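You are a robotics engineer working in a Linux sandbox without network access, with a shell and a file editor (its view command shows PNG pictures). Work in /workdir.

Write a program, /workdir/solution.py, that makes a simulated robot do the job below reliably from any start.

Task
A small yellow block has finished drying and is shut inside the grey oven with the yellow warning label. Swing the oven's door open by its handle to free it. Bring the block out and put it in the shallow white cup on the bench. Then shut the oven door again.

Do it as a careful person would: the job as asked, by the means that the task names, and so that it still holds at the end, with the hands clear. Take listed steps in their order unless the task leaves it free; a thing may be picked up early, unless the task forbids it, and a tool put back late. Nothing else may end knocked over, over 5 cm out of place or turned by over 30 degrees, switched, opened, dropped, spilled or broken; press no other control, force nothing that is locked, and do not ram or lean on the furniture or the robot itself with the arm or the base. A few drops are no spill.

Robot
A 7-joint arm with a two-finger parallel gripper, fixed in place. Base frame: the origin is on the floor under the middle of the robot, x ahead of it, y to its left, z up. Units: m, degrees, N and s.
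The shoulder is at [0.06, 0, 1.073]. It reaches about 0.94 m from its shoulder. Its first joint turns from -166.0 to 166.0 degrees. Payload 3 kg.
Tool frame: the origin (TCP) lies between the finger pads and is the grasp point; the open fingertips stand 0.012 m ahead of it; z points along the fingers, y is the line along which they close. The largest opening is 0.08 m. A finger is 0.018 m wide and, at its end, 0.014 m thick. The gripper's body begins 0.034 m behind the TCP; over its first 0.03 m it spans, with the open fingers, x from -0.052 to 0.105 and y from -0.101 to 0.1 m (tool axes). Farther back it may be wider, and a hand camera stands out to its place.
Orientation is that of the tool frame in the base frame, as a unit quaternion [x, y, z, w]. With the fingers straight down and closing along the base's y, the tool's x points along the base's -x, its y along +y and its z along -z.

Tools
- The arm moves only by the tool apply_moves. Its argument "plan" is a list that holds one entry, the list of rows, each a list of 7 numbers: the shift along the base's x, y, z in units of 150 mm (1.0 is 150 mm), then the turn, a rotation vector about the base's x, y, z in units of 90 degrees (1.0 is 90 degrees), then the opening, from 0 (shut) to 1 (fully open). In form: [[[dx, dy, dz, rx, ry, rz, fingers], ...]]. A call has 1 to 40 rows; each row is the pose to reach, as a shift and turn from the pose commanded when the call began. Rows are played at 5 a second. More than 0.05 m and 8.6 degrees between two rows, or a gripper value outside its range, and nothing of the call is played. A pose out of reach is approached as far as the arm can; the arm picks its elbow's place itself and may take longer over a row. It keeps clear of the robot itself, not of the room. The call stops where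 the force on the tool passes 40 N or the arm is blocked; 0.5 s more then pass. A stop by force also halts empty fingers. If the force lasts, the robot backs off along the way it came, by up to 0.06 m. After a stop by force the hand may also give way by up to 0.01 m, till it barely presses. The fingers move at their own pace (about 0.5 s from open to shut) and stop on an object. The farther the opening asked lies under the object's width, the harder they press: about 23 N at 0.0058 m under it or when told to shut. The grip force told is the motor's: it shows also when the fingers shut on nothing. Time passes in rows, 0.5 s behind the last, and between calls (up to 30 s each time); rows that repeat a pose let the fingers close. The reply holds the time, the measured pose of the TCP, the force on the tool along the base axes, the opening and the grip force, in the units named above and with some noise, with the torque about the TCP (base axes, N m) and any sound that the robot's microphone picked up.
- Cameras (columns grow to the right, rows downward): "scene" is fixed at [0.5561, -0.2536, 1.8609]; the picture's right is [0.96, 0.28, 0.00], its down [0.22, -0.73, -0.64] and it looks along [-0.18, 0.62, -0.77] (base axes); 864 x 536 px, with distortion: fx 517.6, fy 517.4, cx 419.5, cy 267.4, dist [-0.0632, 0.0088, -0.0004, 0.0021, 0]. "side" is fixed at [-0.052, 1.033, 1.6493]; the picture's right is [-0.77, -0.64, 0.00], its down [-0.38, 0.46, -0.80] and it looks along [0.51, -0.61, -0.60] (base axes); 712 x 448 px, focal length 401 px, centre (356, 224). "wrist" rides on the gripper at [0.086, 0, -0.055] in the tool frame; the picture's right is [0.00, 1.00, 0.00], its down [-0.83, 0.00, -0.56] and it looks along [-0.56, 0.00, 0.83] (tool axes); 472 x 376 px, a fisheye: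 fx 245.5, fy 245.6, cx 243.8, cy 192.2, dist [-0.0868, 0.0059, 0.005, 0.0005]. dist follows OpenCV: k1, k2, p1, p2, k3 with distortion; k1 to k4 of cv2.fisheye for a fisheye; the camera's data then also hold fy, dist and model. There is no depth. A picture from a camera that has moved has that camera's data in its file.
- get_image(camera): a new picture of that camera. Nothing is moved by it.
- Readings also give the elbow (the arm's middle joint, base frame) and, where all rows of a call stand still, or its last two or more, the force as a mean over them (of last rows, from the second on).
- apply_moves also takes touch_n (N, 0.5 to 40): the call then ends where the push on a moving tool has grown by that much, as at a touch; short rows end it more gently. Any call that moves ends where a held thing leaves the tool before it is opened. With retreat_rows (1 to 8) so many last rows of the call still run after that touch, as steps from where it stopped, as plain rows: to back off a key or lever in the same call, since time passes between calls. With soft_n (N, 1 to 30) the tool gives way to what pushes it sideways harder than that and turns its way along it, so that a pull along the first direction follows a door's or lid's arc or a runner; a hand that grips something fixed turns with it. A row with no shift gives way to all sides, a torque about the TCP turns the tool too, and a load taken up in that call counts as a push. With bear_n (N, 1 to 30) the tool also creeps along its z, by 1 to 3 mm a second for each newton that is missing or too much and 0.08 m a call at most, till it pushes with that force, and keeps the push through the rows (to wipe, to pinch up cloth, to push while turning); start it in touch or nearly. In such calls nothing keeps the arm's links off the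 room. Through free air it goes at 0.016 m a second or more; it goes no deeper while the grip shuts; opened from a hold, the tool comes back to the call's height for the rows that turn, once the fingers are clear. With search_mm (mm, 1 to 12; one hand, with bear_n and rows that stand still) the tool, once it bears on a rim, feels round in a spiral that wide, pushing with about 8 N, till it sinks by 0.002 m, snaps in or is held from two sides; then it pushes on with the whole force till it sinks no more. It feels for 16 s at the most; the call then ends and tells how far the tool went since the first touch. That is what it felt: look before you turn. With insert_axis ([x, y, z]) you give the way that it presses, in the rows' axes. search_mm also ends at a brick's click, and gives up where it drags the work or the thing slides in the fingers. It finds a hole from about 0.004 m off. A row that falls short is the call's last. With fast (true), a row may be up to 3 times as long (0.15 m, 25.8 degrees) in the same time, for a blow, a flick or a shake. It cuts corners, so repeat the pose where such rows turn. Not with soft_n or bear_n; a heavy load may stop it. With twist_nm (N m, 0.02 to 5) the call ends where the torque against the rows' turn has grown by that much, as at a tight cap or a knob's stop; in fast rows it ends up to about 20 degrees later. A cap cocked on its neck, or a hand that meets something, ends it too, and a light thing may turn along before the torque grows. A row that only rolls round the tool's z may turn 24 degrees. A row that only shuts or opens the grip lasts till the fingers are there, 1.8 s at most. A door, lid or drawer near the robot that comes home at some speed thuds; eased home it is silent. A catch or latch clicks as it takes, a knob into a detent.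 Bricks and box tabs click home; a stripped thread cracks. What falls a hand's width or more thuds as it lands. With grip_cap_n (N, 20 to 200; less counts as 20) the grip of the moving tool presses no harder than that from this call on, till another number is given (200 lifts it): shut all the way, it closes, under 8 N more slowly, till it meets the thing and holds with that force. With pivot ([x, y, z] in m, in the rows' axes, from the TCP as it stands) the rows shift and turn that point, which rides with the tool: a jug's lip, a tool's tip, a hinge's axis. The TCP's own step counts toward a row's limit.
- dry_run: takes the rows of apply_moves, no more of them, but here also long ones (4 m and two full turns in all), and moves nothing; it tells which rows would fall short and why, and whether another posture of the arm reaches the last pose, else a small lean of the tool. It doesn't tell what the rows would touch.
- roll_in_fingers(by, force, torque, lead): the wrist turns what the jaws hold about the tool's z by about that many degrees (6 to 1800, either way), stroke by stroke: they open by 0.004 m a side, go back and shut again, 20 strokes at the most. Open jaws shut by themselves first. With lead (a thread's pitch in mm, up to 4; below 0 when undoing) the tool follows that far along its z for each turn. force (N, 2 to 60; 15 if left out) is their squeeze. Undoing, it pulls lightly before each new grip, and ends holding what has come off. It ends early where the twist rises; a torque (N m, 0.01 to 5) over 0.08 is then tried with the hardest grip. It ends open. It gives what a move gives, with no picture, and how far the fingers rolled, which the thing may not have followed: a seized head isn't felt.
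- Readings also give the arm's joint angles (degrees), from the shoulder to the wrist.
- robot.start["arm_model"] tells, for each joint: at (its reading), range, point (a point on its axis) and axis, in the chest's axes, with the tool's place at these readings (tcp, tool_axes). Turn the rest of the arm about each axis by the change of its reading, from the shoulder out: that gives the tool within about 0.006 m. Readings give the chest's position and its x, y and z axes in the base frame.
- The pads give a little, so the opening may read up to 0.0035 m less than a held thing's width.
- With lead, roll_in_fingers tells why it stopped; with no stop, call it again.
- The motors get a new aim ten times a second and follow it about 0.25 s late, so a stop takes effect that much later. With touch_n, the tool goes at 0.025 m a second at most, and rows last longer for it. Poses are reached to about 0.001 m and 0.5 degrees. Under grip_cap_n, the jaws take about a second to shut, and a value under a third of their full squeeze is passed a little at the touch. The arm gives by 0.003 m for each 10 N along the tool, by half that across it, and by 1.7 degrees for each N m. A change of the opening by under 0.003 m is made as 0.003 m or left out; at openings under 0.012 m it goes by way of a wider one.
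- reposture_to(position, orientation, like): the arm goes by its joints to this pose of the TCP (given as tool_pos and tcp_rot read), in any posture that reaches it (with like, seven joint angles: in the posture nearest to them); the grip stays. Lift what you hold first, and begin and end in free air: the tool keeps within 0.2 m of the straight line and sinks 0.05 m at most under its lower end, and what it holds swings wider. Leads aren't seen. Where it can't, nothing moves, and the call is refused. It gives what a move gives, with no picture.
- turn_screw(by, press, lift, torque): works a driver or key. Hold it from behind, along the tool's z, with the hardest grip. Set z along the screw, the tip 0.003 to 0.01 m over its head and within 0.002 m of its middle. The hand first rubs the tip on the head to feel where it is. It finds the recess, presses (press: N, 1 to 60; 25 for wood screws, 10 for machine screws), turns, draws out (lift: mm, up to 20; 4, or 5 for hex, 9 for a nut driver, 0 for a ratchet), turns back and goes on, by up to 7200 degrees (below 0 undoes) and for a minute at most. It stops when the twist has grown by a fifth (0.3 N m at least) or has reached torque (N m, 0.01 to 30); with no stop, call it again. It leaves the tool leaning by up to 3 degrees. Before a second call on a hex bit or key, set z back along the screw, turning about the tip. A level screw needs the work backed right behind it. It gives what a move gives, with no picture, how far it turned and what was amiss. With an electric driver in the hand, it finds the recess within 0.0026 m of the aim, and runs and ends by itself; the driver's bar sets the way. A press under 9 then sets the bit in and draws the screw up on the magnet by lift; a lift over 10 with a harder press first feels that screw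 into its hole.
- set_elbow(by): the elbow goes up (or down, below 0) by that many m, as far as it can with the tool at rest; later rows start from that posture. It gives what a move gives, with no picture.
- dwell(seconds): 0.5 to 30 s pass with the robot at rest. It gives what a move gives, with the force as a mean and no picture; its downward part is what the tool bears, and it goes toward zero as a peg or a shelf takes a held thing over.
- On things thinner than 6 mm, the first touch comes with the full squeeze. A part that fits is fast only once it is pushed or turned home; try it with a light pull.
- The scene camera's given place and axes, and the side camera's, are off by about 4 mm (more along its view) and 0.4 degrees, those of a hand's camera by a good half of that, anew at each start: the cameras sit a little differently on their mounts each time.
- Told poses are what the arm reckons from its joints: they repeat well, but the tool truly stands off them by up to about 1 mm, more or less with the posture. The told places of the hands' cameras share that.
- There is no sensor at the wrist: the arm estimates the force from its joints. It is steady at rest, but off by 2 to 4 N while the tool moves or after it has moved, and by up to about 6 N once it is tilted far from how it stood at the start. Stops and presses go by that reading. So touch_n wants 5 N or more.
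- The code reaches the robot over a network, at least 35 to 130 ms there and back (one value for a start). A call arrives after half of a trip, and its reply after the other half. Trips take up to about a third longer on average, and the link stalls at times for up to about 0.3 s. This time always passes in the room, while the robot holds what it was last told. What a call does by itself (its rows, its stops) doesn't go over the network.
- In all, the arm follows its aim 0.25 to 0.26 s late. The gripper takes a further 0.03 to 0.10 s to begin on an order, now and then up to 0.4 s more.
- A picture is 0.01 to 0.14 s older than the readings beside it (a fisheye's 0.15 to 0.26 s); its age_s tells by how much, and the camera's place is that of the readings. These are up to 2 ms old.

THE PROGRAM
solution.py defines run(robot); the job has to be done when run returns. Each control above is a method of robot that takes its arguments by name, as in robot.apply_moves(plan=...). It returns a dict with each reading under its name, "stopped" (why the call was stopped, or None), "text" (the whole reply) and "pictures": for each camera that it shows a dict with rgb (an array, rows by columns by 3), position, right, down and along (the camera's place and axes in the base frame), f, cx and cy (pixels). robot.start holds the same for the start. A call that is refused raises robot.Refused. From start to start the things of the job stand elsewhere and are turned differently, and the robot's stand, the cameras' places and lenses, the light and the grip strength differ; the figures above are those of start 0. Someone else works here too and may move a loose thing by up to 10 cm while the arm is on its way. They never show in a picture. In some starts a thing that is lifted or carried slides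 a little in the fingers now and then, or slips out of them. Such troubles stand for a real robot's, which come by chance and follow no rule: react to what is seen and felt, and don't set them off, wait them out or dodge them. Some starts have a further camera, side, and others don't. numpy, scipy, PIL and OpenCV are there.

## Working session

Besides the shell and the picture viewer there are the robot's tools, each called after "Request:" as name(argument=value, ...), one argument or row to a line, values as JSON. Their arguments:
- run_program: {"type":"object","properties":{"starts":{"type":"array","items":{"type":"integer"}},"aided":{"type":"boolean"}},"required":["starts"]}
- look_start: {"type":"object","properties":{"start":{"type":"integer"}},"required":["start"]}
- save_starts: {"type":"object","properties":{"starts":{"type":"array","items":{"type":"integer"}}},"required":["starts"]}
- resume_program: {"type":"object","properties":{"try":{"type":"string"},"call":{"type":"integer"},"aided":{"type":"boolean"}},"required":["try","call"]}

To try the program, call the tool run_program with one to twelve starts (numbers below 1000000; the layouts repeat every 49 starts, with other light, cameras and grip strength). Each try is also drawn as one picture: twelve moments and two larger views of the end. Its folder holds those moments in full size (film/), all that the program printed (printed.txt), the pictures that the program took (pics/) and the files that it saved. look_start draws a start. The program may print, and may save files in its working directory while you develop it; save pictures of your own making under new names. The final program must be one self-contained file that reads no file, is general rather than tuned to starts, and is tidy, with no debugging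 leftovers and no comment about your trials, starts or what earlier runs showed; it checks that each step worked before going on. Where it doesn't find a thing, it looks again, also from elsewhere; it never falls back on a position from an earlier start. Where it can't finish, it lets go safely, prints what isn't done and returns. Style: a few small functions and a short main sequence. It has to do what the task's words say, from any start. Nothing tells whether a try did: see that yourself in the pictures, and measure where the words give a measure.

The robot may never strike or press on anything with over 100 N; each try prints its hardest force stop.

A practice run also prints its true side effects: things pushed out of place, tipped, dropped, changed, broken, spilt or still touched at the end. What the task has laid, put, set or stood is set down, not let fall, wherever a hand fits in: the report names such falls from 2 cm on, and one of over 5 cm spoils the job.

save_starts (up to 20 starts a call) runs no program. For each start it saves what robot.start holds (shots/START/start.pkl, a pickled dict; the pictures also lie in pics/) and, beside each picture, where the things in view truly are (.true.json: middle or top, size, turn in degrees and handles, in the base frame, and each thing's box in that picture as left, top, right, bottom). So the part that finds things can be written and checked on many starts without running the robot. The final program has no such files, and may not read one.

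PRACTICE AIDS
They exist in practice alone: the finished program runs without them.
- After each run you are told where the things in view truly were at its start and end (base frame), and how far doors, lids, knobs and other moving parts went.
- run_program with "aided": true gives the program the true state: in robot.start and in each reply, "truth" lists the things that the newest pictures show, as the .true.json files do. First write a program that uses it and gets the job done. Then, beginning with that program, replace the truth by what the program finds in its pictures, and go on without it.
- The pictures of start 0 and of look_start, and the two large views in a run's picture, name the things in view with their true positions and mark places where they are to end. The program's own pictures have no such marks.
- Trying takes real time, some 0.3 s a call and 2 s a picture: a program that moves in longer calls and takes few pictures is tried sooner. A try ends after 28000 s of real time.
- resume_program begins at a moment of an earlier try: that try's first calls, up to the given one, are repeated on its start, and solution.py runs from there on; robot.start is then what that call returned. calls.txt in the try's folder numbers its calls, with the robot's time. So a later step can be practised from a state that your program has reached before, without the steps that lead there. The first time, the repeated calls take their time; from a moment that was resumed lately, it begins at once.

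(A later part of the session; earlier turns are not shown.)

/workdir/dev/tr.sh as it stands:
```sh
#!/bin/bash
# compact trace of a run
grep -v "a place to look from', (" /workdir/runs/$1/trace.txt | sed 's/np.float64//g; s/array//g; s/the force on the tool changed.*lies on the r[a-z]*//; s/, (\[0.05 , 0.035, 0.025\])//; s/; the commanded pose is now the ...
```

```bash
cd /workdir/dev; ./tr.sh 069_start1030 150 | grep -v "STOP.* 5 stopped\|spot_door\|spot_cup\|slide (\|slide a thing along the bench', ((" | sed -n 8,75p; echo; ./tr.sh 069_start1089 150 | grep -v "STOP.* 5 stopped\|spot_door\|slide (\|slide a thing along the bench', ((" | sed -n 18,60p
```

```text
46 plan ('draw the block forward', ((1.4), [-28.482, 76.719, 7.743, 0.004, 0.022, -0.048, 1.0, 0.06, 0.02], [30, 15, -8, 113, -103, 50, -38])) 5.9s
46 plan ('draw the block forward', ((1.4), [-28.882, 73.194, 7.932, 0.004, 0.029, -0.05, 1.0, 0.06, 0.019], [39, 15, -17, 113, -97, 46, -41])) 5.9s
46 plan ('swing the door', ((0.9), [15.0, 1.178, 56.565, 55.562, 57.801, -5.748, 1.72, 5.849], [-70, 22, 33, 78, 31, 122, -126])) 3.7s
67 pull_handle ('Fmax 5', 0.0398) 5.6s
76 spot_card Card(x=(-0.17509874434151787), y=(-0.12321773376262175), yaw=(0.13660256552862649), quarters=np.int64(0)) 0.1s
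89 spot_card Card(x=(-0.16964731001719485), y=(0.056445488322316946), yaw=(-0.06566691797478086), quarters=np.int64(0)) 0.0s
102 spot_card Card(x=(-0.16929491191463392), y=(0.2028755972137924), yaw=(0.13773273988430645), quarters=np.int64(0)) 0.1s
102 plan ('swing the door', ((0.9), [105.0, 1.178, 43.196, 42.422, 43.023, 7.276, -3.639, -3.705], [50, 2, -26, 110, -1, 25, 3])) 3.5s
119 pull_handle ('Fmax 3', 0.04) 5.2s
137 spot_card Card(x=(-0.2543087143285005), y=(0.1974038396773947), yaw=(0.48930940423263536), quarters=np.int64(0)) 0.0s
137 plan ('take the card', ((1.4), [-0.844], [70, 42, -26, 147, -132, 81, 105])) 0.9s
  STOP 154 apply_moves 15 stopped in row 7:  [-4.2, 1.1, 0.2] 0.0036
155 stroke TROUBLE the arm was stopped on its way: stopped in row 7: 's line, as far along as the tool got
  STOP 164 apply_moves 6 stopped in row 7:  [1.2, 1.2, -0.4] 0.0036
167 rake TROUBLE the arm was stopped on its way: stopped in row 7: 's line, as far along as the tool got
175 spot_block (([0.189, 0.063, 1.032]), 96) 0.1s
175 plan ('draw the block forward', None) 3.3s
175 plan ('draw the block forward', ((1.6), [-30.058, 81.8, 8.004, 0.004, 0.018, -0.051, 1.0, 0.072, 0.02], [20, 16, 3, 113, -109, 57, -36])) 6.0s
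175 plan ('draw the block forward', ((1.4), [-28.966, 76.694, 8.824, 0.004, 0.037, -0.051, 1.0, 0.06, 0.02], [23, 15, 0, 113, -104, 52, -38])) 5.4s
175 plan ('draw the block forward', ((1.3), [-29.672, 73.228, 8.562, 0.004, 0.03, -0.045, 1.0, 0.06, 0.02], [34, 15, -11, 113, -97, 48, -41])) 5.4s
179 spot_card Card(x=(-0.2266140978290877), y=(0.24907415730812507), yaw=(-40.41271038345437), quarters=np.int64(1)) 0.0s
195 spot_card Card(x=(-0.22296652964954886), y=(0.20121805364645232), yaw=(-40.259035469539356), quarters=np.int64(1)) 0.0s
208 spot_card Card(x=(-0.2524448881293855), y=(0.19687497839498216), yaw=(-41.623388701031914), quarters=np.int64(1)) 0.0s
208 plan ('take the card', ((1.1), [0.851], [30, 43, 16, 130, -98, 100, -100])) 0.8s
227 stroke ('Fmax 5', 0.0036) 2.6s
  STOP 233 apply_moves 6 stopped in row 3:  [0.0, 0.7, -0.2] 0.0036
236 rake ('Fmax 11', 0.0296) 36.3s
241 spot_block (([0.064, 0.167, 1.032]), 95) 0.1s
241 plan ('take the block', ((3.7), [-0.932, -0.137, 39.569, -0.313, 42.099, -0.293, 0.004], [-17, 29, 29, 90, -30, 27, 20])) 1.5s
252 take_block ('Fmax 4', 0.0497) 1.9s
252 plan ('set the block down', ((1.4), [-0.1, 0.293, 27.816, -4.303, 0.002], [-9, 41, 26, 103, -41, 7, 18])) 0.9s
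259 put_block ('Fmax 7', 0.0546) 3.2s
264 spot_block (([-0.096,  0.292,  0.812]), 117) 0.1s
264 plan ('take the block', ((0.8), [2.176, 2.671, 18.486, -0.245, 90.0, 0.414, 0.004], [26, 42, -6, 78, -17, 58, 91])) 1.6s
  STOP 274 apply_moves None stopped in row 6: the held thing left the tool [1.0, 0.1, 0.9] 0.0
274 take_block TROUBLE the arm was stopped on its way: stopped in row 6: the held thing left the tool
279 spot_block (([-0.097,  0.29 ,  0.812]), 119) 0.1s
279 plan ('take the block', ((0.6), [1.569, 1.931, 18.434, 0.462, 90.0, 0.471, 0.004], [30, 42, -11, 79, -13, 57, 87])) 1.2s
  STOP 289 apply_moves None stopped in row 6: the held thing left the tool [-0.7, 0.6, 1.1] 0.0
289 take_block TROUBLE the arm was stopped on its way: stopped in row 6: the held thing left the tool
294 spot_block (([-0.101,  0.289,  0.812]), 133) 0.1s
294 plan ('take the block', ((0.3), [-1.557, 0.01, 17.743, 0.134, 90.0, 1.016, 0.003], [30, 39, -11, 85, -12, 51, 76])) 1.3s
  STOP 304 apply_moves None stopped in row 6: the held thing left the tool [-0.5, -0.1, -0.5] 0.0
304 take_block TROUBLE the arm was stopped on its way: stopped in row 6: the held thing left the tool
309 spot_block (([-0.11 ,  0.281,  0.812]), 122) 0.1s
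309 plan ('take the block', ((0.3), [-2.319, 0.162, 17.752, -0.315, 90.0, 0.089, 0.004], [34, 40, -16, 85, -9, 54, 85])) 1.2s
319 take_block ('Fmax 2', 0.0343) 1.5s
319 plan ('set the block down', ((3.8), [-0.06, 0.512, 26.858, 4.374, 0.009], [32, 65, 0, 45, -2, 48, 6])) 0.6s
328 put_block ('Fmax 2', 0.0382) 2.1s
333 spot_block (([-0.06 ,  0.513,  0.817]), 0) 0.0s
333 plan ('swing the door', ((1.0), [1.5, 1.178, 51.568, 49.828, 55.594, -2.336, -2.921, 12.103], [-66, 21, 31, 76, 27, 122, -129])) 2.4s
  STOP 351 apply_moves 8 stopped in row 8:  [-0.8, 1.7, 2.0] 0.012
353 pull_handle ('Fmax 7', 0.0398) 3.9s
362 spot_card Card(x=(-0.24929195337580867), y=(0.19941964177843993), yaw=(-37.87620268522202), quarters=np.int64(1)) 0.0s
375 spot_card Card(x=(-0.17764615466440797), y=(0.1998814573738648), yaw=(-38.07654559297753), quarters=np.int64(1)) 0.0s
388 spot_card Card(x=(-0.2524847730777201), y=(0.19406080647824542), yaw=(-38.54058675803007), quarters=np.int64(1)) 0.1s
388 plan ('take the card', ((1.8), [1.0], [-83, 79, 47, 152, 127, 62, -147])) 0.8s
388 plan ('take the card', ((1.0), [1.0], [3, 57, 44, 130, -121, 121, -109])) 0.9s
388 plan ('take the card', ((1.8), [1.0], [-83, 79, 47, 152, 127, 62, -147])) 0.8s
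  STOP 403 reposture_to None the held thing left the tool [1.9, 4.2, 2.9] 0.0
405 relay_card TROUBLE the arm was stopped on its way: the held thing left the tool
410 spot_card None 0.0s
414 spot_card None 0.0s
418 spot_card Card(x=(-0.15241446812005624), y=(-0.10247738455847347), yaw=(-37.56656433486937), quarters=None) 0.0s
422 spot_card Card(x=(-0.15351729671377223), y=(-0.10088006461625533), yaw=(-37.89993573606641), quarters=None) 0.0s
435 spot_card Card(x=(-0.17562562822649874), y=(-0.10435569227816284), yaw=(-37.49319383610403), quarters=None) 0.1s
449 spot_card Card(x=(-0.17736787407118026), y=(0.07191636331990425), yaw=(-40.20184163718607), quarters=None) 0.1s
462 spot_card Card(x=(-0.179587545020331), y=(0.19978061897702434), yaw=(-40.98971101268437), quarters=None) 0.0s

136 spot_card Card(x=(-0.2559115425403208), y=(0.1991582450132906), yaw=(0.2248592328451906), quarters=np.int64(0)) 0.0s
136 plan ('take the card', ((1.0), [0.807], [107, 70, -51, 145, -121, 52, -52])) 0.9s
156 stroke ('Fmax 10', 0.0036) 2.6s
  STOP 163 apply_moves 6 stopped in row 8:  [-33.7, 11.8, 16.1] 0.0036
166 rake ('Fmax 39', 0.0304) 60.9s
171 spot_block (([0.07 , 0.256, 1.032]), 92) 0.1s
171 plan ('take the block', ((4.0), [-0.588, 0.287, 43.948, -0.409, 42.37, -0.556, 0.004], [28, 33, -13, 82, -12, 24, 26])) 1.2s
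182 take_block ('Fmax 8', 0.0492) 1.9s
182 plan ('set the block down', ((2.2), [-0.101, 0.1, -20.145, -7.864, 0.001], [40, 36, -34, 113, -11, 6, 47])) 0.7s
  STOP 185 reposture_to None the held thing left the tool [-2.0, 1.3, 0.9] 0.0
185 put_block TROUBLE the arm was stopped on its way: the held thing left the tool
190 spot_cup [-0.121  0.43   0.845] 0.0s
190 spot_block (([-0.146,  0.248,  0.812]), 11) 0.1s
190 plan ('take the block', ((0.3), [-0.448, -0.104, 17.618, 0.227, 90.0, 0.239, 0.003], [24, 28, -4, 106, -2, 28, 11])) 1.4s
200 take_block ('Fmax 3', 0.0344) 1.8s
200 plan ('set the block down', ((2.9), [-0.121, 0.43, 24.878, -5.107, 0.006], [32, 50, 0, 68, -2, 49, 8])) 0.8s
  STOP 203 reposture_to None the held thing left the tool [-2.5, 3.2, 0.7] 0.0
203 put_block TROUBLE the arm was stopped on its way: the held thing left the tool
208 spot_cup [-0.12   0.434  0.845] 0.0s
208 spot_block (([-0.111,  0.368,  0.812]), 13) 0.1s
208 plan ('take the block', ((2.0), [0.079, -0.985, 14.607, -0.446, 90.0, -0.008, 0.002], [32, 43, -5, 80, -1, 44, 17])) 1.3s
218 take_block ('Fmax 5', 0.0392) 1.6s
218 plan ('set the block down', ((3.2), [-0.12, 0.434, 17.862, -4.595, 0.007], [33, 53, -2, 63, -1, 55, 15])) 0.7s
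222 spot_cup None 0.0s
226 spot_cup None 0.1s
230 spot_cup None 0.1s
237 spot_cup None 0.1s
241 spot_cup None 0.1s
  STOP 246 reposture_to None the force on the tool passed its limit at 40 N (the readings are from after the stop); the commanded pose is n [-0.3, 0.5
246 put_block TROUBLE the arm was stopped on its way: the force on the tool passed its limit at 40 N (the readings are from after the stop)
246 plan ('set the block down', ((3.3), [-0.12, 0.434, 80.257, -4.788, 0.007], [32, 56, -2, 56, 10, 62, -54])) 0.8s
250 spot_cup None 0.1s
254 spot_cup None 0.1s
259 spot_cup None 0.1s
264 spot_cup None 0.1s
268 spot_cup None 0.1s
274 spot_cup None 0.1s
274 put_block TROUBLE the cup is nowhere to be seen
274 plan ('set the block down', ((3.3), [-0.12, 0.434, 69.839, -4.69, 0.007], [34, 55, -6, 59, 13, 59, -45])) 0.7s
279 spot_cup None 0.0s
283 spot_cup None 0.1s
288 spot_cup None 0.1s
292 spot_cup None 0.1s
```

```bash
cd /workdir; wc -l src/*.py; ls; cat src/a_model.py
```

```text
  311 src/a_model.py
  248 src/b_plan.py
  253 src/c_see.py
  130 src/d_arm.py
  508 src/e_job.py
 1450 total
dev
pics
runs
shots
solution.py
src
start0
"""Open the drying oven, put its yellow block into the white cup and shut the oven again.

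The oven is found by its yellow label. Everything else is reckoned in the oven's frame: the origin
lies on the floor under the door's hinge, x points into the oven, y toward the handle and z up.
Each move is first tried on a model of the arm and the bench, and each step is checked afterwards.
Units are m, degrees and N.
"""
import itertools
from collections import namedtuple
from contextlib import contextmanager

import cv2
import numpy as np
from scipy.optimize import least_squares
from scipy.spatial.transform import Rotation

# ---------------------------------------------------------------- sizes of the things

BENCH_Z, SHELF_Z, OVEN_FLOOR_Z, BENCH_EDGE_X = 0.80, 1.02, 0.93, -0.276
LABEL_MIDDLE, LABEL_HALF = np.array([0.0, 0.159, 1.150]), np.array([0.0, 0.055, 0.025])
RED_PARTS = np.array([[0.016, 0.212, 0.865], [0.010, 0.361, 0.865]])  # display and switch
HANDLE_X, HANDLE_Y, HANDLE_WIDTH = -0.036, 0.380, 0.012
CUP_RADIUS, CUP_RIM_Z, CUP_FLOOR_Z = 0.0485, 0.845, 0.804
BLOCK_SIZES = [(0.050, 0.035, 0.025), (0.050, 0.025, 0.035), (0.035, 0.025, 0.050)]  # as it may lie
BLOCK_BEVEL = 0.0035
CARD_SIDE, CARD_THICKNESS = 0.13, 0.004  # the cardboard samples that lie in a row on the bench
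CARD_SPOT, NEXT_CARD = (-0.18, -0.12), (-0.18, -0.32)  # the one beside the oven is borrowed

# Obstacles: lowest corner, highest corner and the radius by which the box is grown.
BENCH = [
    ((BENCH_EDGE_X, -3, 0), (3, 3, BENCH_Z), 0),        # bench
    ((-3, -3, 0), (3, 3, 0.62), 0),                     # all that is much lower
    ((0.016, 0.002, 0.8), (0.41, 0.028, 1.231), 0),     # oven: hinge wall
    ((0.016, 0.396, 0.8), (0.41, 0.422, 1.231), 0),     # handle wall
    ((0.016, 0.002, 1.206), (0.41, 0.422, 1.231), 0),   # roof
    ((0.016, 0.002, 0.8), (0.41, 0.422, OVEN_FLOOR_Z), 0),
    ((0.023, 0.002, 1.0), (0.41, 0.422, SHELF_Z), 0),
    ((0.008, 0.35, 0.85), (0.016, 0.372, 0.88), 0.008),  # power switch
    ((-0.115, 0.65, 0.8), (0.22, 0.85, 0.88), 0.005),   # balance and its glass case
    ((-0.02, 0.645, 0.8), (0.22, 0.855, 1.12), 0.005),
    ((-0.04, -0.7, 0.8), (0.5, -0.21, 1.35), 0),        # tester
    ((-0.08, 1.2, 0.8), (0.5, 2.0, 1.25), 0),           # parcel scale
    ((0.18, -3, 1.231), (3, 3, 3), 0),                  # chimney and wall shelf
    ((-3, -3, 0), (-1.35, 3, 3), 0),                    # far side of the aisle
]
DOOR = [
    ((0.001, 0.0, 0.915), (0.015, 0.422, 1.231), 0),
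    ((HANDLE_X, HANDLE_Y, 1.08), (0, HANDLE_Y, 1.20), HANDLE_WIDTH / 2),
]
# The robot's stand, its mast and the mast's head, reckoned from the shoulder.
STAND = ([((0, 0, -0.6), (0, 0, -0.56), 0.25), ((-0.22, 0.16, -0.4), (-0.22, 0.16, 0.42), 0.035)]
         + [((-0.195, y, 0.467), (-0.195, y, 0.467), 0.068) for y in (0.11, 0.16, 0.21)])

# ---------------------------------------------------------------- the arm's model

# For each joint: offset along x, offset along z, twist, and sign and zero of its reading.
JOINTS = [(0, 0, 0, 1, 0), (0, 0, -90, 1, 0), (0, 0.316, 90, 1, 0), (0.0825, 0, 90, -1, 0),
          (-0.0825, 0.384, -90, 1, 0), (0, 0, 90, -1, 180), (0.088, 0, 90, 1, 45)]
JOINT_SIGNS = np.array([joint[3] for joint in JOINTS])
JOINT_RANGE = np.array([(-164, 164), (-99, 99), (-164, 164), (28, 172), (-164, 164), (-33, 160),
                        (-209, 119)], float).T
SHOULDER = (0.06, 0, 0)  # from the chest
WRIST_TO_TCP, FULL_OPENING, TOOL = 0.207, 0.08, 7
CAMERA_PLACE, CAMERA_PITCH = np.array([0.086, 0, -0.055]), 34.0
FINGERS_DOWN = np.diag([-1.0, 1.0, -1.0])

# Balls that cover the robot: x, y, z and radius in mm, in the frame of their link.
LINK_BALLS = {
    0: [(0, 0, -160, 62), (0, 0, -95, 60), (0, -30, -30, 60), (0, -75, 0, 57)],
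    1: [(0, 0, 30, 60), (0, 0, 75, 57), (0, -60, 40, 57), (0, -120, 10, 58), (0, -170, 0, 58)],
    2: [(0, 0, -100, 60), (20, 10, -55, 57), (55, 40, -25, 55), (82, 60, 0, 53)],
    3: [(0, 0, 0, 55), (0, 0, 60, 53), (-40, 35, 35, 55), (-75, 70, 5, 57), (-82, 110, 0, 57)],
    4: [(0, 0, -230, 57), (0, 30, -190, 52), (0, 65, -150, 38), (0, 80, -110, 36),
        (0, 88, -65, 38), (0, 85, -5, 50), (0, 40, 0, 50)],
    5: [(0, 0, 0, 50), (45, 0, 0, 47), (88, 45, 0, 48), (88, 5, 0, 48)],
}
HAND_BALLS = (
    [(0, 0, z, 46) for z in (-180, -155, -132)] + [(x, -68, -130, 24) for x in (-15, 15)]
    + [(0, 75, -118, 14), (0, 0, -105, 33), (60, 0, -83, 12)] + [(90, y, -66, 19) for y in (-9, 9)]
    + [(0, y, z, 25) for y in (-77, -46, -15, 15, 46, 77) for z in (-88, -60)]
    + [(x, y, -43, 9) for x in (-10, 10) for y in (-93, -70, -48, -24, 0, 24, 48, 70, 93)]
    + [(x, y, z, 9) for x in (-11, 11) for y in (-94, 93) for z in (-58, -72, -86, -100)]
    + [(-48, y, -51, 5) for y in (-12, 12)] + [(-36, 0, -66, 19)])
FINGER_BALLS = [(x, y, z, 3) for x in (-7, 7)  # y counts from the pad's face
                for y, z in ((3, 10), (12, 10), (12, -3), (17.5, -14), (20.5, -19), (23.5, -25))]


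Balls = namedtuple("Balls", "link place radius side room")
Block = namedtuple("Block", "middle yaw size floor")
Card = namedtuple("Card", "x y yaw quarters")  # the quarter turns of its print; None if it lies face down
Held = namedtuple("Held", "grip corners size")  # the pose that took the block; its corners in the tool
FORBIDDEN = 100.0  # the least cost of what cannot be done


def cover(load=()):
    """The robot's balls and the points of a held load, each with the room that it wants."""
    rows = [(link, *ball, 0, 10) for link, balls in LINK_BALLS.items() for ball in balls]
    rows += [(TOOL, *ball, 0, 5) for ball in HAND_BALLS]
    rows += [(TOOL, x, side * y, z, r, side, 2) for side in (-1, 1) for x, y, z, r in FINGER_BALLS]
    rows += [(TOOL, *(1000 * point), 0, 0, 2) for point in load]
    link, x, y, z, radius, side, room = np.array(rows).T
    return Balls(link.astype(int), np.c_[x, y, z] / 1000, radius / 1000, side, room / 1000)


# A path is an array of poses with these columns; DOOR_ANGLE and GAP say how the door and the
# fingers stand at that pose.
X, Y, Z, YAW, TILT, ROLL, DOOR_ANGLE, GAP = range(8)


class Trouble(Exception):
    """A step has not worked."""


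def turn(axis, degrees):
    """Rotation matrices about X, Y or Z."""
    angle = np.radians(degrees)
    i, j = (axis + 1) % 3, (axis + 2) % 3
    matrix = np.zeros(np.shape(angle) + (3, 3))
    matrix[..., axis, axis] = 1
    matrix[..., i, i] = matrix[..., j, j] = np.cos(angle)
    matrix[..., j, i], matrix[..., i, j] = np.sin(angle), -np.sin(angle)
    return matrix


def turned(matrix, vector):
    return (matrix @ np.asarray(vector, float)[..., None])[..., 0]


def columns(*values):
    return np.stack(np.broadcast_arrays(*values), -1).astype(float)


def pose_at(place, yaw, tilt, roll, door, gap):
    return columns(*np.moveaxis(place, -1, 0), yaw, tilt, roll, door, gap)


def tool_axes(pose):
    """The fingers point down, roll about themselves, tilt toward +x and turn about the vertical."""
    return (turn(Z, pose[..., YAW]) @ turn(Y, -pose[..., TILT]) @ FINGERS_DOWN
            @ turn(Z, pose[..., ROLL]))


def shifted(pose, shift):
    moved = pose.copy()
    moved[..., :3] += shift
    return moved


def backed_off(pose, distance):
    return shifted(pose, -distance * tool_axes(pose)[..., Z])


def through(corners, steps):
    """Straight legs through the corners, each with its number of steps."""
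    legs = [corners[0][..., None, :]]
    for start, end, count in zip(corners, corners[1:], steps):
        share = np.arange(1, count + 1)[:, None] / count
        legs.append(start[..., None, :] + share * (end - start)[..., None, :])
    return np.concatenate(legs, -2)


def box_distance(points, low, high, radius):
    """Distance of points (x, y and z first) from a grown box, below zero inside it."""
    over = [np.maximum(np.float32(a) - p, p - np.float32(b)) for p, a, b in zip(points, low, high)]
    outside = np.sqrt(sum(np.maximum(o, 0) ** 2 for o in over))
    return outside + np.minimum(np.maximum(np.maximum(over[0], over[1]), over[2]), 0) - radius


def bench_room(points):
    """How far points on the bench lie from its edge and from all that is fixed to it."""
    x, y = points[..., X], points[..., Y]
    return np.min([x - BENCH_EDGE_X] + [box_distance((x, y, BENCH_Z + 0.03 + 0 * x), *box)
                                        for box in BENCH[2:]], axis=0)


class Model:
    """Where the robot, the door, the cup, the block and the card stand in the oven's frame."""

    def __init__(self, shoulder):
        self.shoulder = shoulder
        self.oven = np.zeros(3)  # x and y of the hinge, and the oven's yaw, in the base frame
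        self.bench_boxes, self.door_boxes = [], []
        self.door = 0.0
        self.cup, self.block, self.card = None, None, CARD_SPOT
        self.balls = cover()

    def loaded(self):
        return (self.balls.radius == 0).any()

    def spare_bench(self, points):
        """How far points on the bench lie from its edge, from what is fixed and from what is loose."""
        loose = ((self.cup, CUP_RADIUS), (self.card, CARD_SIDE / 2), (NEXT_CARD, CARD_SIDE / 2))
        return np.min([bench_room(points)] + [np.linalg.norm(points[..., :2] - thing[:2], axis=-1) - radius
                                              for thing, radius in loose], axis=0)

    def from_base(self, point):
        return (point - np.r_[self.oven[:2], 0]) @ turn(Z, self.oven[2])

    def to_base(self, pose):
        """Place and axes of the tool in the base frame."""
        heading = turn(Z, self.oven[2])
        return turned(heading, pose[..., :3]) + np.r_[self.oven[:2], 0], heading @ tool_axes(pose)

    def frames(self, joints):
        """Origins and axes of the seven links and of the tool."""
        place, axes = self.from_base(self.shoulder), turn(Z, -self.oven[2])
        places, all_axes = [], []
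        for angle, (a, d, twist, sign, zero) in zip(np.moveaxis(joints, -1, 0), JOINTS):
            axes = axes @ turn(X, twist) @ turn(Z, 0 * angle)
            place = place + a * axes[..., X] + d * axes[..., Z]
            axes = axes @ turn(Z, sign * angle + zero)
            places.append(place)
            all_axes.append(axes)
        places.append(place + WRIST_TO_TCP * axes[..., Z])
        all_axes.append(axes @ turn(Z, 135))
        return np.stack(places, -2), np.stack(all_axes, -3)

    def reach(self, joints, pose, rounds):
        """Move the joints to the pose by the least motion, as the arm's own control does."""
        goal = tool_axes(pose)
        for _ in range(rounds):
            places, axes = self.frames(joints)
            hinges = axes[:, :TOOL, :, Z] * JOINT_SIGNS[:, None]
            effect = np.concatenate(
                [np.cross(hinges, places[:, TOOL:] - places[:, :TOOL]), 0.3 * hinges], -1)
            error = np.c_[pose[:, :3] - places[:, TOOL],
                          0.15 * np.cross(axes[:, TOOL], goal, axis=1).sum(-1)]
            damped = effect.swapaxes(1, 2) @ effect + 1e-5 * np.eye(6)
            step = np.degrees(effect @ np.linalg.solve(damped, error[..., None]))[..., 0]
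            step /= np.maximum(1, np.abs(step).max(1, keepdims=True) / 30)
            joints = np.clip(joints + step, *JOINT_RANGE)
        return joints

    def follow(self, joints, paths):
        """The joints at each pose of each path."""
        track = [joints]
        for pose in paths.swapaxes(0, 1)[1:]:
            track.append(self.reach(track[-1], pose, 3))
        return np.stack(track, 1)

    def ball_places(self, track, gap):
        places, axes = self.frames(track)
        points = np.empty((3,) + track.shape[:-1] + self.balls.link.shape, np.float32)
        for link in set(self.balls.link):
            part = self.balls.link == link
            spots = axes[..., link, :, :] @ self.balls.place[part].T + places[..., link, :, None]
            if link == TOOL:
                spots += axes[..., TOOL, :, Y, None] * (np.asarray(gap)[..., None, None] / 2
                                                        * self.balls.side[part])
            points[..., part] = np.moveaxis(spots, -2, 0)
        return points

    def room(self, points, door):
        """The distance of points (x, y and z first) from the door and from all that is fixed."""
        x, y, z = points
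        stand = [(self.from_base(self.shoulder + low), self.from_base(self.shoulder + high), radius)
                 for low, high, radius in STAND]
        angle = np.radians(door, dtype=np.float32)[..., None]
        on_door = (x * np.cos(angle) + y * np.sin(angle), y * np.cos(angle) - x * np.sin(angle), z)
        free = np.ones_like(x)
        for where, boxes in ((points, self.bench_boxes + stand), (on_door, self.door_boxes)):
            for box in boxes:
                np.minimum(free, box_distance(where, *box), out=free)
        return free

    def clearance(self, points, door):
        """The free room round each ball, with the balls at these points."""
        x, y, z = points
        free = self.room(points, door)
        if self.cup is not None:
            off_wall = np.hypot(x - self.cup[X], y - self.cup[Y]) - CUP_RADIUS
            free = np.minimum(free, np.hypot(off_wall, np.maximum(z - CUP_RIM_Z, 0)) - 0.004)
        if self.block is not None:
            body = (self.balls.side == 0) & (self.balls.radius > 0)
            local = np.moveaxis(points[..., body], 0, -1) - self.block.middle
            local = np.moveaxis(local @ turn(Z, self.block.yaw), -1, 0)
            free[..., body] = np.minimum(
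                free[..., body], box_distance(local, -self.block.size / 2, self.block.size / 2, 0))
        far = (self.balls.link >= 5) & (self.balls.side == 0)
        for ball in np.flatnonzero(self.balls.link <= 2):
            apart = np.sqrt(((points[..., far] - points[..., ball, None]) ** 2).sum(0))
            free[..., far] = np.minimum(free[..., far], apart - self.balls.radius[ball] - 0.02)
        return free - self.balls.radius

    def risk(self, track, door, gap):
        """A cost for each track, which is FORBIDDEN or more if the track cannot be driven."""
        free = self.clearance(self.ball_places(track, gap), door)
        room = free.min(-2) / self.balls.room - 0.5
        to_stops = np.minimum(track - JOINT_RANGE[0], JOINT_RANGE[1] - track).min(-2) / 6 - 1
        margins = np.concatenate([room, to_stops], -1)
        fault = np.maximum(-margins, 0).max(-1)
        near = np.exp(-np.maximum(margins, 0))
        cramped_start = (np.clip(0.03 - free[:, 0].min(-1), 0, 0.03) / 0.01) ** 2
        return near.max(-1) + 0.3 * near.sum(-1) + cramped_start + (fault > 0) * (FORBIDDEN + 10 * fault)

    def path_cost(self, joints, paths):
        track = self.follow(joints, paths)
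        places, axes = self.frames(track)
        miss = (np.abs(places[..., TOOL, :] - paths[..., :3]).max((1, 2))
                + 0.1 * np.abs(axes[..., TOOL, :, :] - tool_axes(paths)).max((1, 2, 3)))
        jerks = np.abs(np.diff(track, axis=1, prepend=track[:, :1])).max(2)
        cost = ((jerks / 25) ** 4).sum(1) + (miss > 0.002) * (10 * FORBIDDEN + 1000 * miss)
        reached = miss <= 0.002
        cost[reached] += self.risk(track[reached], paths[reached, :, DOOR_ANGLE],
                                   paths[reached, :, GAP])
        return cost

    def can_follow(self, joints, path):
        return self.path_cost(self.reach(joints[None], path[:1], 4), path[None])[0] < FORBIDDEN
```

```bash
cd /workdir; cat src/e_job.py
```

```text
# ---------------------------------------------------------------- finding things

LOOKOUT_POSTURE = np.array([0, -40, 0, 115, 0, 80, -45])  # drawn in, with the camera facing outward
BENCH_SPOTS = [(-0.1, 0.5), (-0.15, 0.15), (0.05, 0.53), (-0.17, 0.85), (-0.17, -0.25)]


def look_down(arm, place, distance):
    return arm.look([*place[:2], BENCH_Z + 0.02], (distance, distance + 0.2), (-90, 90), (55, 90))


def look_into_oven(arm, place, distance):
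    return arm.look([*place[:2], SHELF_Z + 0.015], (distance, distance + 0.3), (-35, 35), (15, 65))


def look_at_label(arm, heading):
    """The door's angle and the label's patch, seen from one side; None if it is not seen."""
    door = arm.model.door
    return spot_door(arm.look(placed(LABEL_MIDDLE, [0, 0, door]), (0.24, 0.4),
                              (door + heading - 20, door + heading + 20), (20, 55)))


def find_oven(arm):
    model = arm.model
    frame = spot_oven([View(picture, model.oven) for picture in arm.robot.start["pictures"].values()])
    for bearing in (0, 45, 90, -45, -90):
        if frame is None:
            arm.transfer(LOOKOUT_POSTURE + bearing * np.eye(7)[0])
            frame = spot_oven([arm.view(camera) for camera in arm.cameras])
    if frame is None:
        raise Trouble("the oven's label is nowhere to be seen")
    model.oven, model.bench_boxes, model.door_boxes = frame, BENCH, DOOR
    sightings = filter(None, (look_at_label(arm, heading) for heading in (-32, 32, 0, -20, 20)))
    patches = [patch for _, patch in itertools.islice(sightings, 2)]
    better, misfit = fit(patches, LABEL, np.zeros(3)) if patches else (None, np.inf)
    if misfit > 1:
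        raise Trouble("the oven's label cannot be made out from close by")
    model.oven = np.r_[placed(np.r_[better[:2], 0], frame)[:2], frame[2] + better[2]]


def find_door(arm):
    """Take the door's angle from its label, unless that agrees with where the hand left it open."""
    for heading in (-25, 0, 25):
        sighting = look_at_label(arm, heading)
        if sighting:
            if sighting[0] < 10 or abs(sighting[0] - arm.model.door) > 4:
                arm.model.door = max(sighting[0], 0.0)
            return
    raise Trouble("the door's label cannot be seen")


def find_cup(arm):
    for spot in BENCH_SPOTS:
        view = look_down(arm, spot, 0.36)
        cup = spot_cup(view, spot, 0.4)
        if cup is not None:
            arm.model.cup, arm.tint = cup, arm.tint * bench_tint(view, spot)
            return
    raise Trouble("the cup is nowhere to be seen")


def find_block(arm):
    """Look closely where the block was last; failing that, search the oven and the bench for it."""
    model = arm.model
    searches = [(look_into_oven, (0.14, y), 0.3) for y in (0.21, 0.3)] + [(look_down, s, 0.36) for s in BENCH_SPOTS]
    for look, place, distance in [(None, None, None)] + searches:
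        if look:
            model.block = spot_block(look(arm, place, distance), model.cup, place, 0.45)
        if model.block is None:
            continue
        if model.block.floor == SHELF_Z:
            view = look_into_oven(arm, model.block.middle, 0.16)
        else:
            view = look_down(arm, model.block.middle, 0.22)
            cup = spot_cup(view, model.cup, 0.12)
            model.cup = model.cup if cup is None else cup
        model.block = spot_block(view, model.cup, model.block.middle, 0.15)
        if model.block:
            return model.block
    raise Trouble("the block is nowhere to be seen")


def find_card(arm):
    """Look closely where the sample was last; failing that, search the bench for it."""
    for spot in [None] + BENCH_SPOTS:
        card = spot_card(look_down(arm, spot, 0.36), spot, 0.4) if spot else arm.model.card
        card = card and spot_card(look_down(arm, card, 0.26), card, 0.15)
        if card:
            arm.model.card, arm.card_home = card, arm.card_home or card
            return card
    raise Trouble("the cardboard sample is nowhere to be seen")


# ---------------------------------------------------------------- the door

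def pull_handle(arm, ends):
    """Swing the door by its handle. The hand yields along the door to what it feels."""
    def yielded(poses):
        return shifted(poses, arm.give * turn(Z, poses[..., DOOR_ANGLE])[..., Y])

    model = arm.model
    path = arm.begin(door_task(model.door, ends))
    arm.give = np.clip(arm.give, -0.008, 0.008)
    try:
        arm.go(yielded(path[1]))
        arm.go(yielded(path[2]), touch_n=12)
        arm.set_gap(0, bearing=True)
        for poses in np.split(path[3:19], 8):
            if abs(arm.width - HANDLE_WIDTH) > 0.004:
                raise Trouble("the handle is not in the fingers")
            arm.give += 0.0001 * arm.force @ turn(Z, model.door)[:, Y]
            arm.go(yielded(poses), 0.012, bearing=True)
            model.door = poses[-1, DOOR_ANGLE]
        if model.door < 10:
            arm.feel([0.02, 0, 0], 8)
            model.door = 0.0
    finally:
        arm.set_gap(path[0, GAP])
        arm.back_off(0.07)


def swing_door(arm, ends, good):
    """Swing the door to an angle within ends, till it is seen to stand within the good range."""
    for _ in range(4):
        try:
            pull_handle(arm, ends)
        except Trouble as trouble:
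            print("Trouble with the door:", trouble)
        find_door(arm)
        if good[0] <= arm.model.door <= good[1]:
            return
    raise Trouble(f"the door stays at {arm.model.door:.0f} degrees")


def open_door(arm):
    swing_door(arm, (80, 105), (75, 115))


def shut_door(arm):
    swing_door(arm, (1.5, 1.5), (0, 3))


# ---------------------------------------------------------------- sliding things on the bench

def slide(arm, task, best=None):
    path = arm.begin(task, best)
    try:
        arm.go(path[1], touch_n=12)
        arm.feel([0, 0, -0.008], 5)
        sunk = shifted(path[4:6], [0, 0, arm.place[Z] - path[1, Z] + 0.0015])
        arm.go(np.r_[path[2:4], sunk], 0.008, touch_n=20)
    finally:
        arm.nudge([0, 0, 0.07])


def drag_block(arm, block):
    """Draw a block that the fingers cannot get round toward the free part of the bench."""
    top = block.middle + [0, 0, block.size[Z] / 2]
    ends = top + 0.06 * columns(*COMPASS, 0)
    slide(arm, slide_task(arm.model, DRAG, top, top, ends[arm.model.spare_bench(ends).argmax()]))


def slide_card(arm, card, axis, goal, leeway=0.008):
    """Push a card along X or Y to a goal, and tell how it lies then. With no room behind it, drag it."""
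    model = arm.model
    for _ in range(8):
        if abs(goal - card[axis]) < leeway:
            return card
        top = np.array([card.x, card.y, BENCH_Z + CARD_THICKNESS])
        way = np.clip(goal - card[axis], -0.18, 0.18) * np.eye(3)[axis]
        start = top - unit(way) * (placed(CARD, [0, 0, card.yaw])[:, axis].max() + 0.015)
        task = slide_task(model, PUSH, top, start, top + way - unit(way) * CARD_SIDE / 2)
        best = plan(model, task, arm.joints)
        if best is None:
            way = np.clip(way, -0.07, 0.07)
            task = slide_task(model, DRAG, top, top, top + way)
        slide(arm, task, best)
        model.card = tuple(top + way)
        card = find_card(arm)
    raise Trouble("the cardboard sample does not slide")


def card_lane(model):
    """The y at which the card is worked with: in front of the oven, and clear of the cup."""
    return min(0.2, model.cup[Y] - 0.19)


def card_to_edge(arm, card):
    """Slide a card till it stands out over the bench's edge in front of the oven."""
    return slide_card(arm, slide_card(arm, card, Y, card_lane(arm.model), 0.025), X, OVERHANG_X)


# ---------------------------------------------------------------- drawing the block within reach

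def stroke(arm, task, best, press):
    """Draw the block forward; press(arm, poses) gives the stroke's poses at the right height."""
    path = arm.begin(task, best)
    try:
        arm.go(path[1:15], 0.012, touch_n=15)
        arm.go(press(arm, path[15:]), 0.008, bearing=True)
        arm.model.block = arm.model.block._replace(middle=arm.model.block.middle + path[-1, :3] - path[15, :3])
    finally:
        if arm.place[X] > path[3, X] - 0.005:
            arm.nudge([0, 0, path[3, Z] - arm.place[Z]])
            arm.go(path[3])
        arm.go(path[0])


def press_with_finger(arm, poses):
    arm.feel([0, 0, -0.012], 5)
    poses = shifted(poses, [0, 0, min(arm.place[Z] - poses[0, Z], 0.001) - 0.0025])
    arm.go(poses[0], bearing=True)
    return poses


def press_with_card(_, poses):
    """The card turns in the fingers before any force is felt, so the hand sinks as it goes."""
    return shifted(poses, columns(0, 0, -0.004 - 0.04 * (poses[0, X] - poses[:, X])))


def plan_rake(arm, block):
    """The pinch, the task and the plan of a stroke with a card; a safer pinch reaches less far."""
    options = []
    for pinch in PINCHES:
        arm.model.balls = cover(card_outline(pinch))
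        task = rake_task(arm.model, block, pinch)
        best = plan(arm.model, task, arm.joints, rounds=24, tries=2)
        if best:
            options.append((best.cost - 200 * pinch.depth, pinch, task, best))
    arm.model.balls = cover()
    if not options:
        raise Trouble("the block lies out of reach")
    return min(options, key=lambda option: option[0])[1:]


@contextmanager
def holding_card(arm, path, pinch):
    """Pinch a card and lift it along a path; let go of it at the end."""
    arm.go(path[1:3], touch_n=12)
    arm.set_gap(0)
    try:
        if arm.width < CARD_THICKNESS / 2:
            raise Trouble("the cardboard sample is not in the fingers")
        arm.model.balls = cover(card_outline(pinch))
        arm.go(path[3:], 0.015)
        yield
    finally:
        arm.release(path[0, GAP])
        arm.back_off(0.06)


def lay_card(arm, path, joints):
    """Lay the card down by a path that would take it, from the posture at that path's end."""
    arm.transfer(joints)
    arm.go(path[:2:-1], 0.015)
    arm.go(shifted(path[2], [0, 0, 0.0005]), 0.008)


def can_carry(arm, card, side):
    return plan(arm.model, pinch_task(arm.model, card, TURNING_PINCH, (side, side)), arm.joints) is not None


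def carry_card(arm, card, side, yaw, new_side):
    """Pinch a card with the hand rolled to one side, and lay it square at the edge, turned as asked."""
    model = arm.model
    goal = (OVERHANG_X, card.y, yaw)
    lay = plan(model, pinch_task(model, goal, TURNING_PINCH, (new_side, new_side)), arm.joints)
    if lay is None:
        raise Trouble("there is no clear way to lay the card down")
    path = arm.begin(pinch_task(model, card, TURNING_PINCH, (side, side)))
    with holding_card(arm, path, TURNING_PINCH):
        lay_card(arm, lay.path, model.follow(lay.joints[None], lay.path[None])[0, -1])


def card_past_door(arm):
    """Slide the card to the front of the oven, with the door swung out of the way meanwhile."""
    try:
        swing_door(arm, (15, 15), (0, 20))
        slide_card(arm, find_card(arm), Y, card_lane(arm.model), 0.025)
    finally:
        open_door(arm)


def reach_for_card(arm, pinch):
    """The path that takes the card, with the arm at its beginning. A card that lies too askew is laid anew."""
    for side, yaw in ((1, -90), (-1, 0), (1, -90)):
        if arm.card_home is None or find_card(arm).y < 0.09:
            card_past_door(arm)
        card = card_to_edge(arm, arm.model.card)
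        task = pinch_task(arm.model, card, pinch, (-1, 1))
        best = plan(arm.model, task, arm.joints)
        if best:
            return arm.begin(task, best)
        if can_carry(arm, card, side):
            carry_card(arm, card, side, yaw, side)
    raise Trouble("there is no clear way to take the card")


def rake(arm, block):
    """Take a cardboard sample from the bench's edge, draw the block forward with it and lay it down again."""
    pinch, task, best = plan_rake(arm, block)
    path = reach_for_card(arm, pinch._replace(skew=pinch.skew - CARD_DROOP))
    with holding_card(arm, path, pinch):
        lifted = arm.joints
        try:
            stroke(arm, task, best, press_with_card)
        finally:
            if arm.width > CARD_THICKNESS / 2:
                path[:, YAW] -= 1.5 * CARD_DROOP * np.sign(path[:, ROLL])  # the stroke has turned the card up
                lay_card(arm, path, lifted)
                if arm.feel([0.02, 0, 0]):
                    arm.nudge([-0.002, 0, 0])


# ---------------------------------------------------------------- the block

def take_block(arm, block, task, best, sure):
    """Grip the block and lift it out; unless its place is sure, look at it once more on the way."""
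    path = arm.begin(task, best)
    grip, way_out = path[4].copy(), path[:1]
    try:
        arm.go(path[1:3], touch_n=12)
        if not sure and not shows_block(arm.view(), block):
            raise Trouble("the block is not where it was")
        way_out = path[7:]
        arm.go(path[3:5], touch_n=12)
        arm.set_gap(0)
        if not -0.005 < arm.width - block_width(block, grip[YAW]) < 0.008:
            arm.set_gap(grip[GAP])
            raise Trouble("the block is not squarely in the fingers")
        corners = block.middle + SIGNS * block.size / 2 @ turn(Z, block.yaw).T
        grip[GAP] = arm.width + 0.0045
        arm.hold(Held(grip, (corners - grip[:3]) @ tool_axes(grip), block.size))
        arm.go(path[5], 0.005)
    finally:
        arm.go(way_out, 0.012)


def hover_over_cup(arm):
    """The path that lowers the held block into the cup, with the arm at its top; None if there is none."""
    model = arm.model
    for _ in range(4):
        task = put_task(model, arm.held, [(value, value) for value in model.cup[:2]], CUP_FLOOR_Z)
        best = plan(model, task, arm.joints, tries=2)
        if best is None:
            return None
        path, thought = arm.begin(task, best), model.cup
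        cup = spot_cup(arm.view(), thought, 0.13)
        if cup is None:
            find_cup(arm)
            continue
        model.cup = cup
        if np.linalg.norm(cup - thought) < 0.02 and model.can_follow(arm.joints, shifted(path, cup - thought)):
            return shifted(path, cup - thought)
    return None


def lower_block(arm, path, floor):
    """Lower the held block to a floor and let go; tell whether it got down there."""
    depth = path[-1, Z] - (0.001 if floor == CUP_FLOOR_Z else 0.007)  # deeper, the fingers would jam in the cup
    try:
        if arm.steer(*arm.model.to_base(path[:-1]), 0.01, touch_n=10):
            for _ in range(2):
                if arm.place[Z] > path[-1, Z] + 0.001:
                    arm.feel([0, 0, depth - arm.place[Z]])
        if arm.place[Z] < path[-1, Z] + (0.012 if floor == CUP_FLOOR_Z else 0.025) or not arm.loaded():
            arm.model.block = block_at(arm.place, 0.0, arm.held.size, floor)
            arm.release(path[0, GAP])
            if arm.width < arm.gap - 0.001:
                arm.set_gap(0)
                arm.nudge([0, 0, 0.007])
                arm.set_gap(path[0, GAP])
    finally:
        arm.nudge([0, 0, path[0, Z] - arm.place[Z]])
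    return arm.held is None


def put_block(arm):
    """Set the block down in the cup or, if the grip does not suit that, on the bench for a new grip."""
    path = hover_over_cup(arm) if arm.held.grip[TILT] < 35 else None
    if path is None or not lower_block(arm, path, CUP_FLOOR_Z):
        path = arm.begin(put_task(arm.model, arm.held, [(-0.2, -0.07), (0.1, 0.6)], BENCH_Z))
        if not lower_block(arm, path, BENCH_Z):
            raise Trouble("something is in the block's way")


def fetch_block(arm, block, attempts):
    """Take the block, or else draw it nearer: with a finger where that reaches, or with a card."""
    model, on_shelf = arm.model, block.floor == SHELF_Z
    vain = [name for name, place in attempts if np.linalg.norm(block.middle - place) < 0.012]

    def attempt(task, rounds):
        """A plan for a task; after two tries that left the block on its spot, the next way has a turn."""
        attempts.append((task.name, block.middle))
        return None if on_shelf and vain.count(task.name) % 3 == 2 else plan(model, task, arm.joints, rounds, tries=2)

    task = pick_task(model, block)
    best = None if on_shelf and block.middle[X] > 0.13 else attempt(task, 16)
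    if best:
        return take_block(arm, block, task, best, sure=task.name in vain)
    if not on_shelf:
        return drag_block(arm, block)
    task = stroke_task(model, block, fingertip, (35, 75), (0.001, FULL_OPENING), 0)
    best = attempt(task, 24)
    return stroke(arm, task, best, press_with_finger) if best else rake(arm, block)


def move_block(arm):
    """Do the next thing that the block's place calls for, till it is seen lying in the cup."""
    attempts, troubles = [], 0
    for _ in range(36):
        try:
            if arm.loaded():
                put_block(arm)
                continue
            if arm.held:
                print("The block has slipped from the fingers.")
                arm.model.block = block_at(arm.place, 0.0, arm.held.size, BENCH_Z)
                arm.cup_home = arm.model.cup if arm.cup_home is None else arm.cup_home
                attempts.clear()
            arm.release(FULL_OPENING)
            block = find_block(arm)
            if block.floor == CUP_FLOOR_Z:
                return
            fetch_block(arm, block, attempts)
        except Trouble as trouble:
            print("Trouble with the block:", trouble)
            troubles += 1
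            if troubles > 11:
                break
    raise Trouble("the block has not been seen in the cup")


# ---------------------------------------------------------------- tidying up

def return_cup(arm):
    """Push the cup back if a falling block has knocked it from its place."""
    model, home = arm.model, arm.cup_home
    for _ in range(4):
        if np.linalg.norm(home - model.cup) < 0.03:
            return
        forward, below_rim = unit(home - model.cup), np.array([0, 0, -0.017])
        start, end = model.cup - 0.07 * forward + below_rim, home - 0.05 * forward + below_rim
        model.cup = home
        slide(arm, slide_task(model, PUSH, start, start, end))
        find_cup(arm)
    raise Trouble("the cup does not slide")


def relay_card(arm, card):
    """Lay a card anew: turned over, turned by a quarter or only square, as it needs."""
    card = card_to_edge(arm, slide_card(arm, card, X, arm.card_home.x))  # the pushes square it up
    side = 1 if card.quarters in (1, 2) else -1
    side = side if can_carry(arm, card, side) else -side
    if card.quarters is None:
        carry_card(arm, card, side, 0, -side)
    else:
        carry_card(arm, card, side, -90 * side if card.quarters or side * card.yaw > SQUARE else 0, side)


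def return_card(arm):
    """Push the borrowed sample back to its place; if it has fallen, first lay it right."""
    home = arm.card_home
    for _ in range(12):
        try:
            card = find_card(arm)
            if card.quarters != 0 or abs(card.yaw - home.yaw) > 20:
                relay_card(arm, card)
            elif np.hypot(card.x - home.x, card.y - home.y) > 0.02:
                slide_card(arm, slide_card(arm, card, X, home.x), Y, home.y)
            else:
                return
        except Trouble as trouble:
            print("Trouble with the cardboard sample:", trouble)
    raise Trouble("it does not lie as it did")


# ---------------------------------------------------------------- the job

def let_go(arm):
    """Set down a block that is still in the fingers."""
    try:
        if arm.loaded():
            put_block(arm)
    except (Trouble, arm.robot.Refused) as trouble:
        print("The block is still in the fingers:", trouble)


def carry_out(arm, *steps):
    """Take the steps in their order, and tell whether all have worked."""
    for number, (_, step) in enumerate(steps):
        try:
            step(arm)
        except (Trouble, arm.robot.Refused) as trouble:
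            let_go(arm)
            print(f"Not done: {', '.join(name for name, _ in steps[number:])} ({trouble}).")
            return False
    return True


def run(robot):
    arm = Arm(robot)
    if carry_out(arm, ("find the oven", find_oven), ("find the cup", find_cup), ("open the door", open_door),
                 ("put the block into the cup", move_block), ("shut the door", shut_door)):
        print("The block lies in the cup and the oven is shut.")
    if arm.card_home is not None:
        carry_out(arm, ("put the cardboard sample back", return_card))
    if arm.cup_home is not None:
        carry_out(arm, ("put the cup back", return_cup))
```

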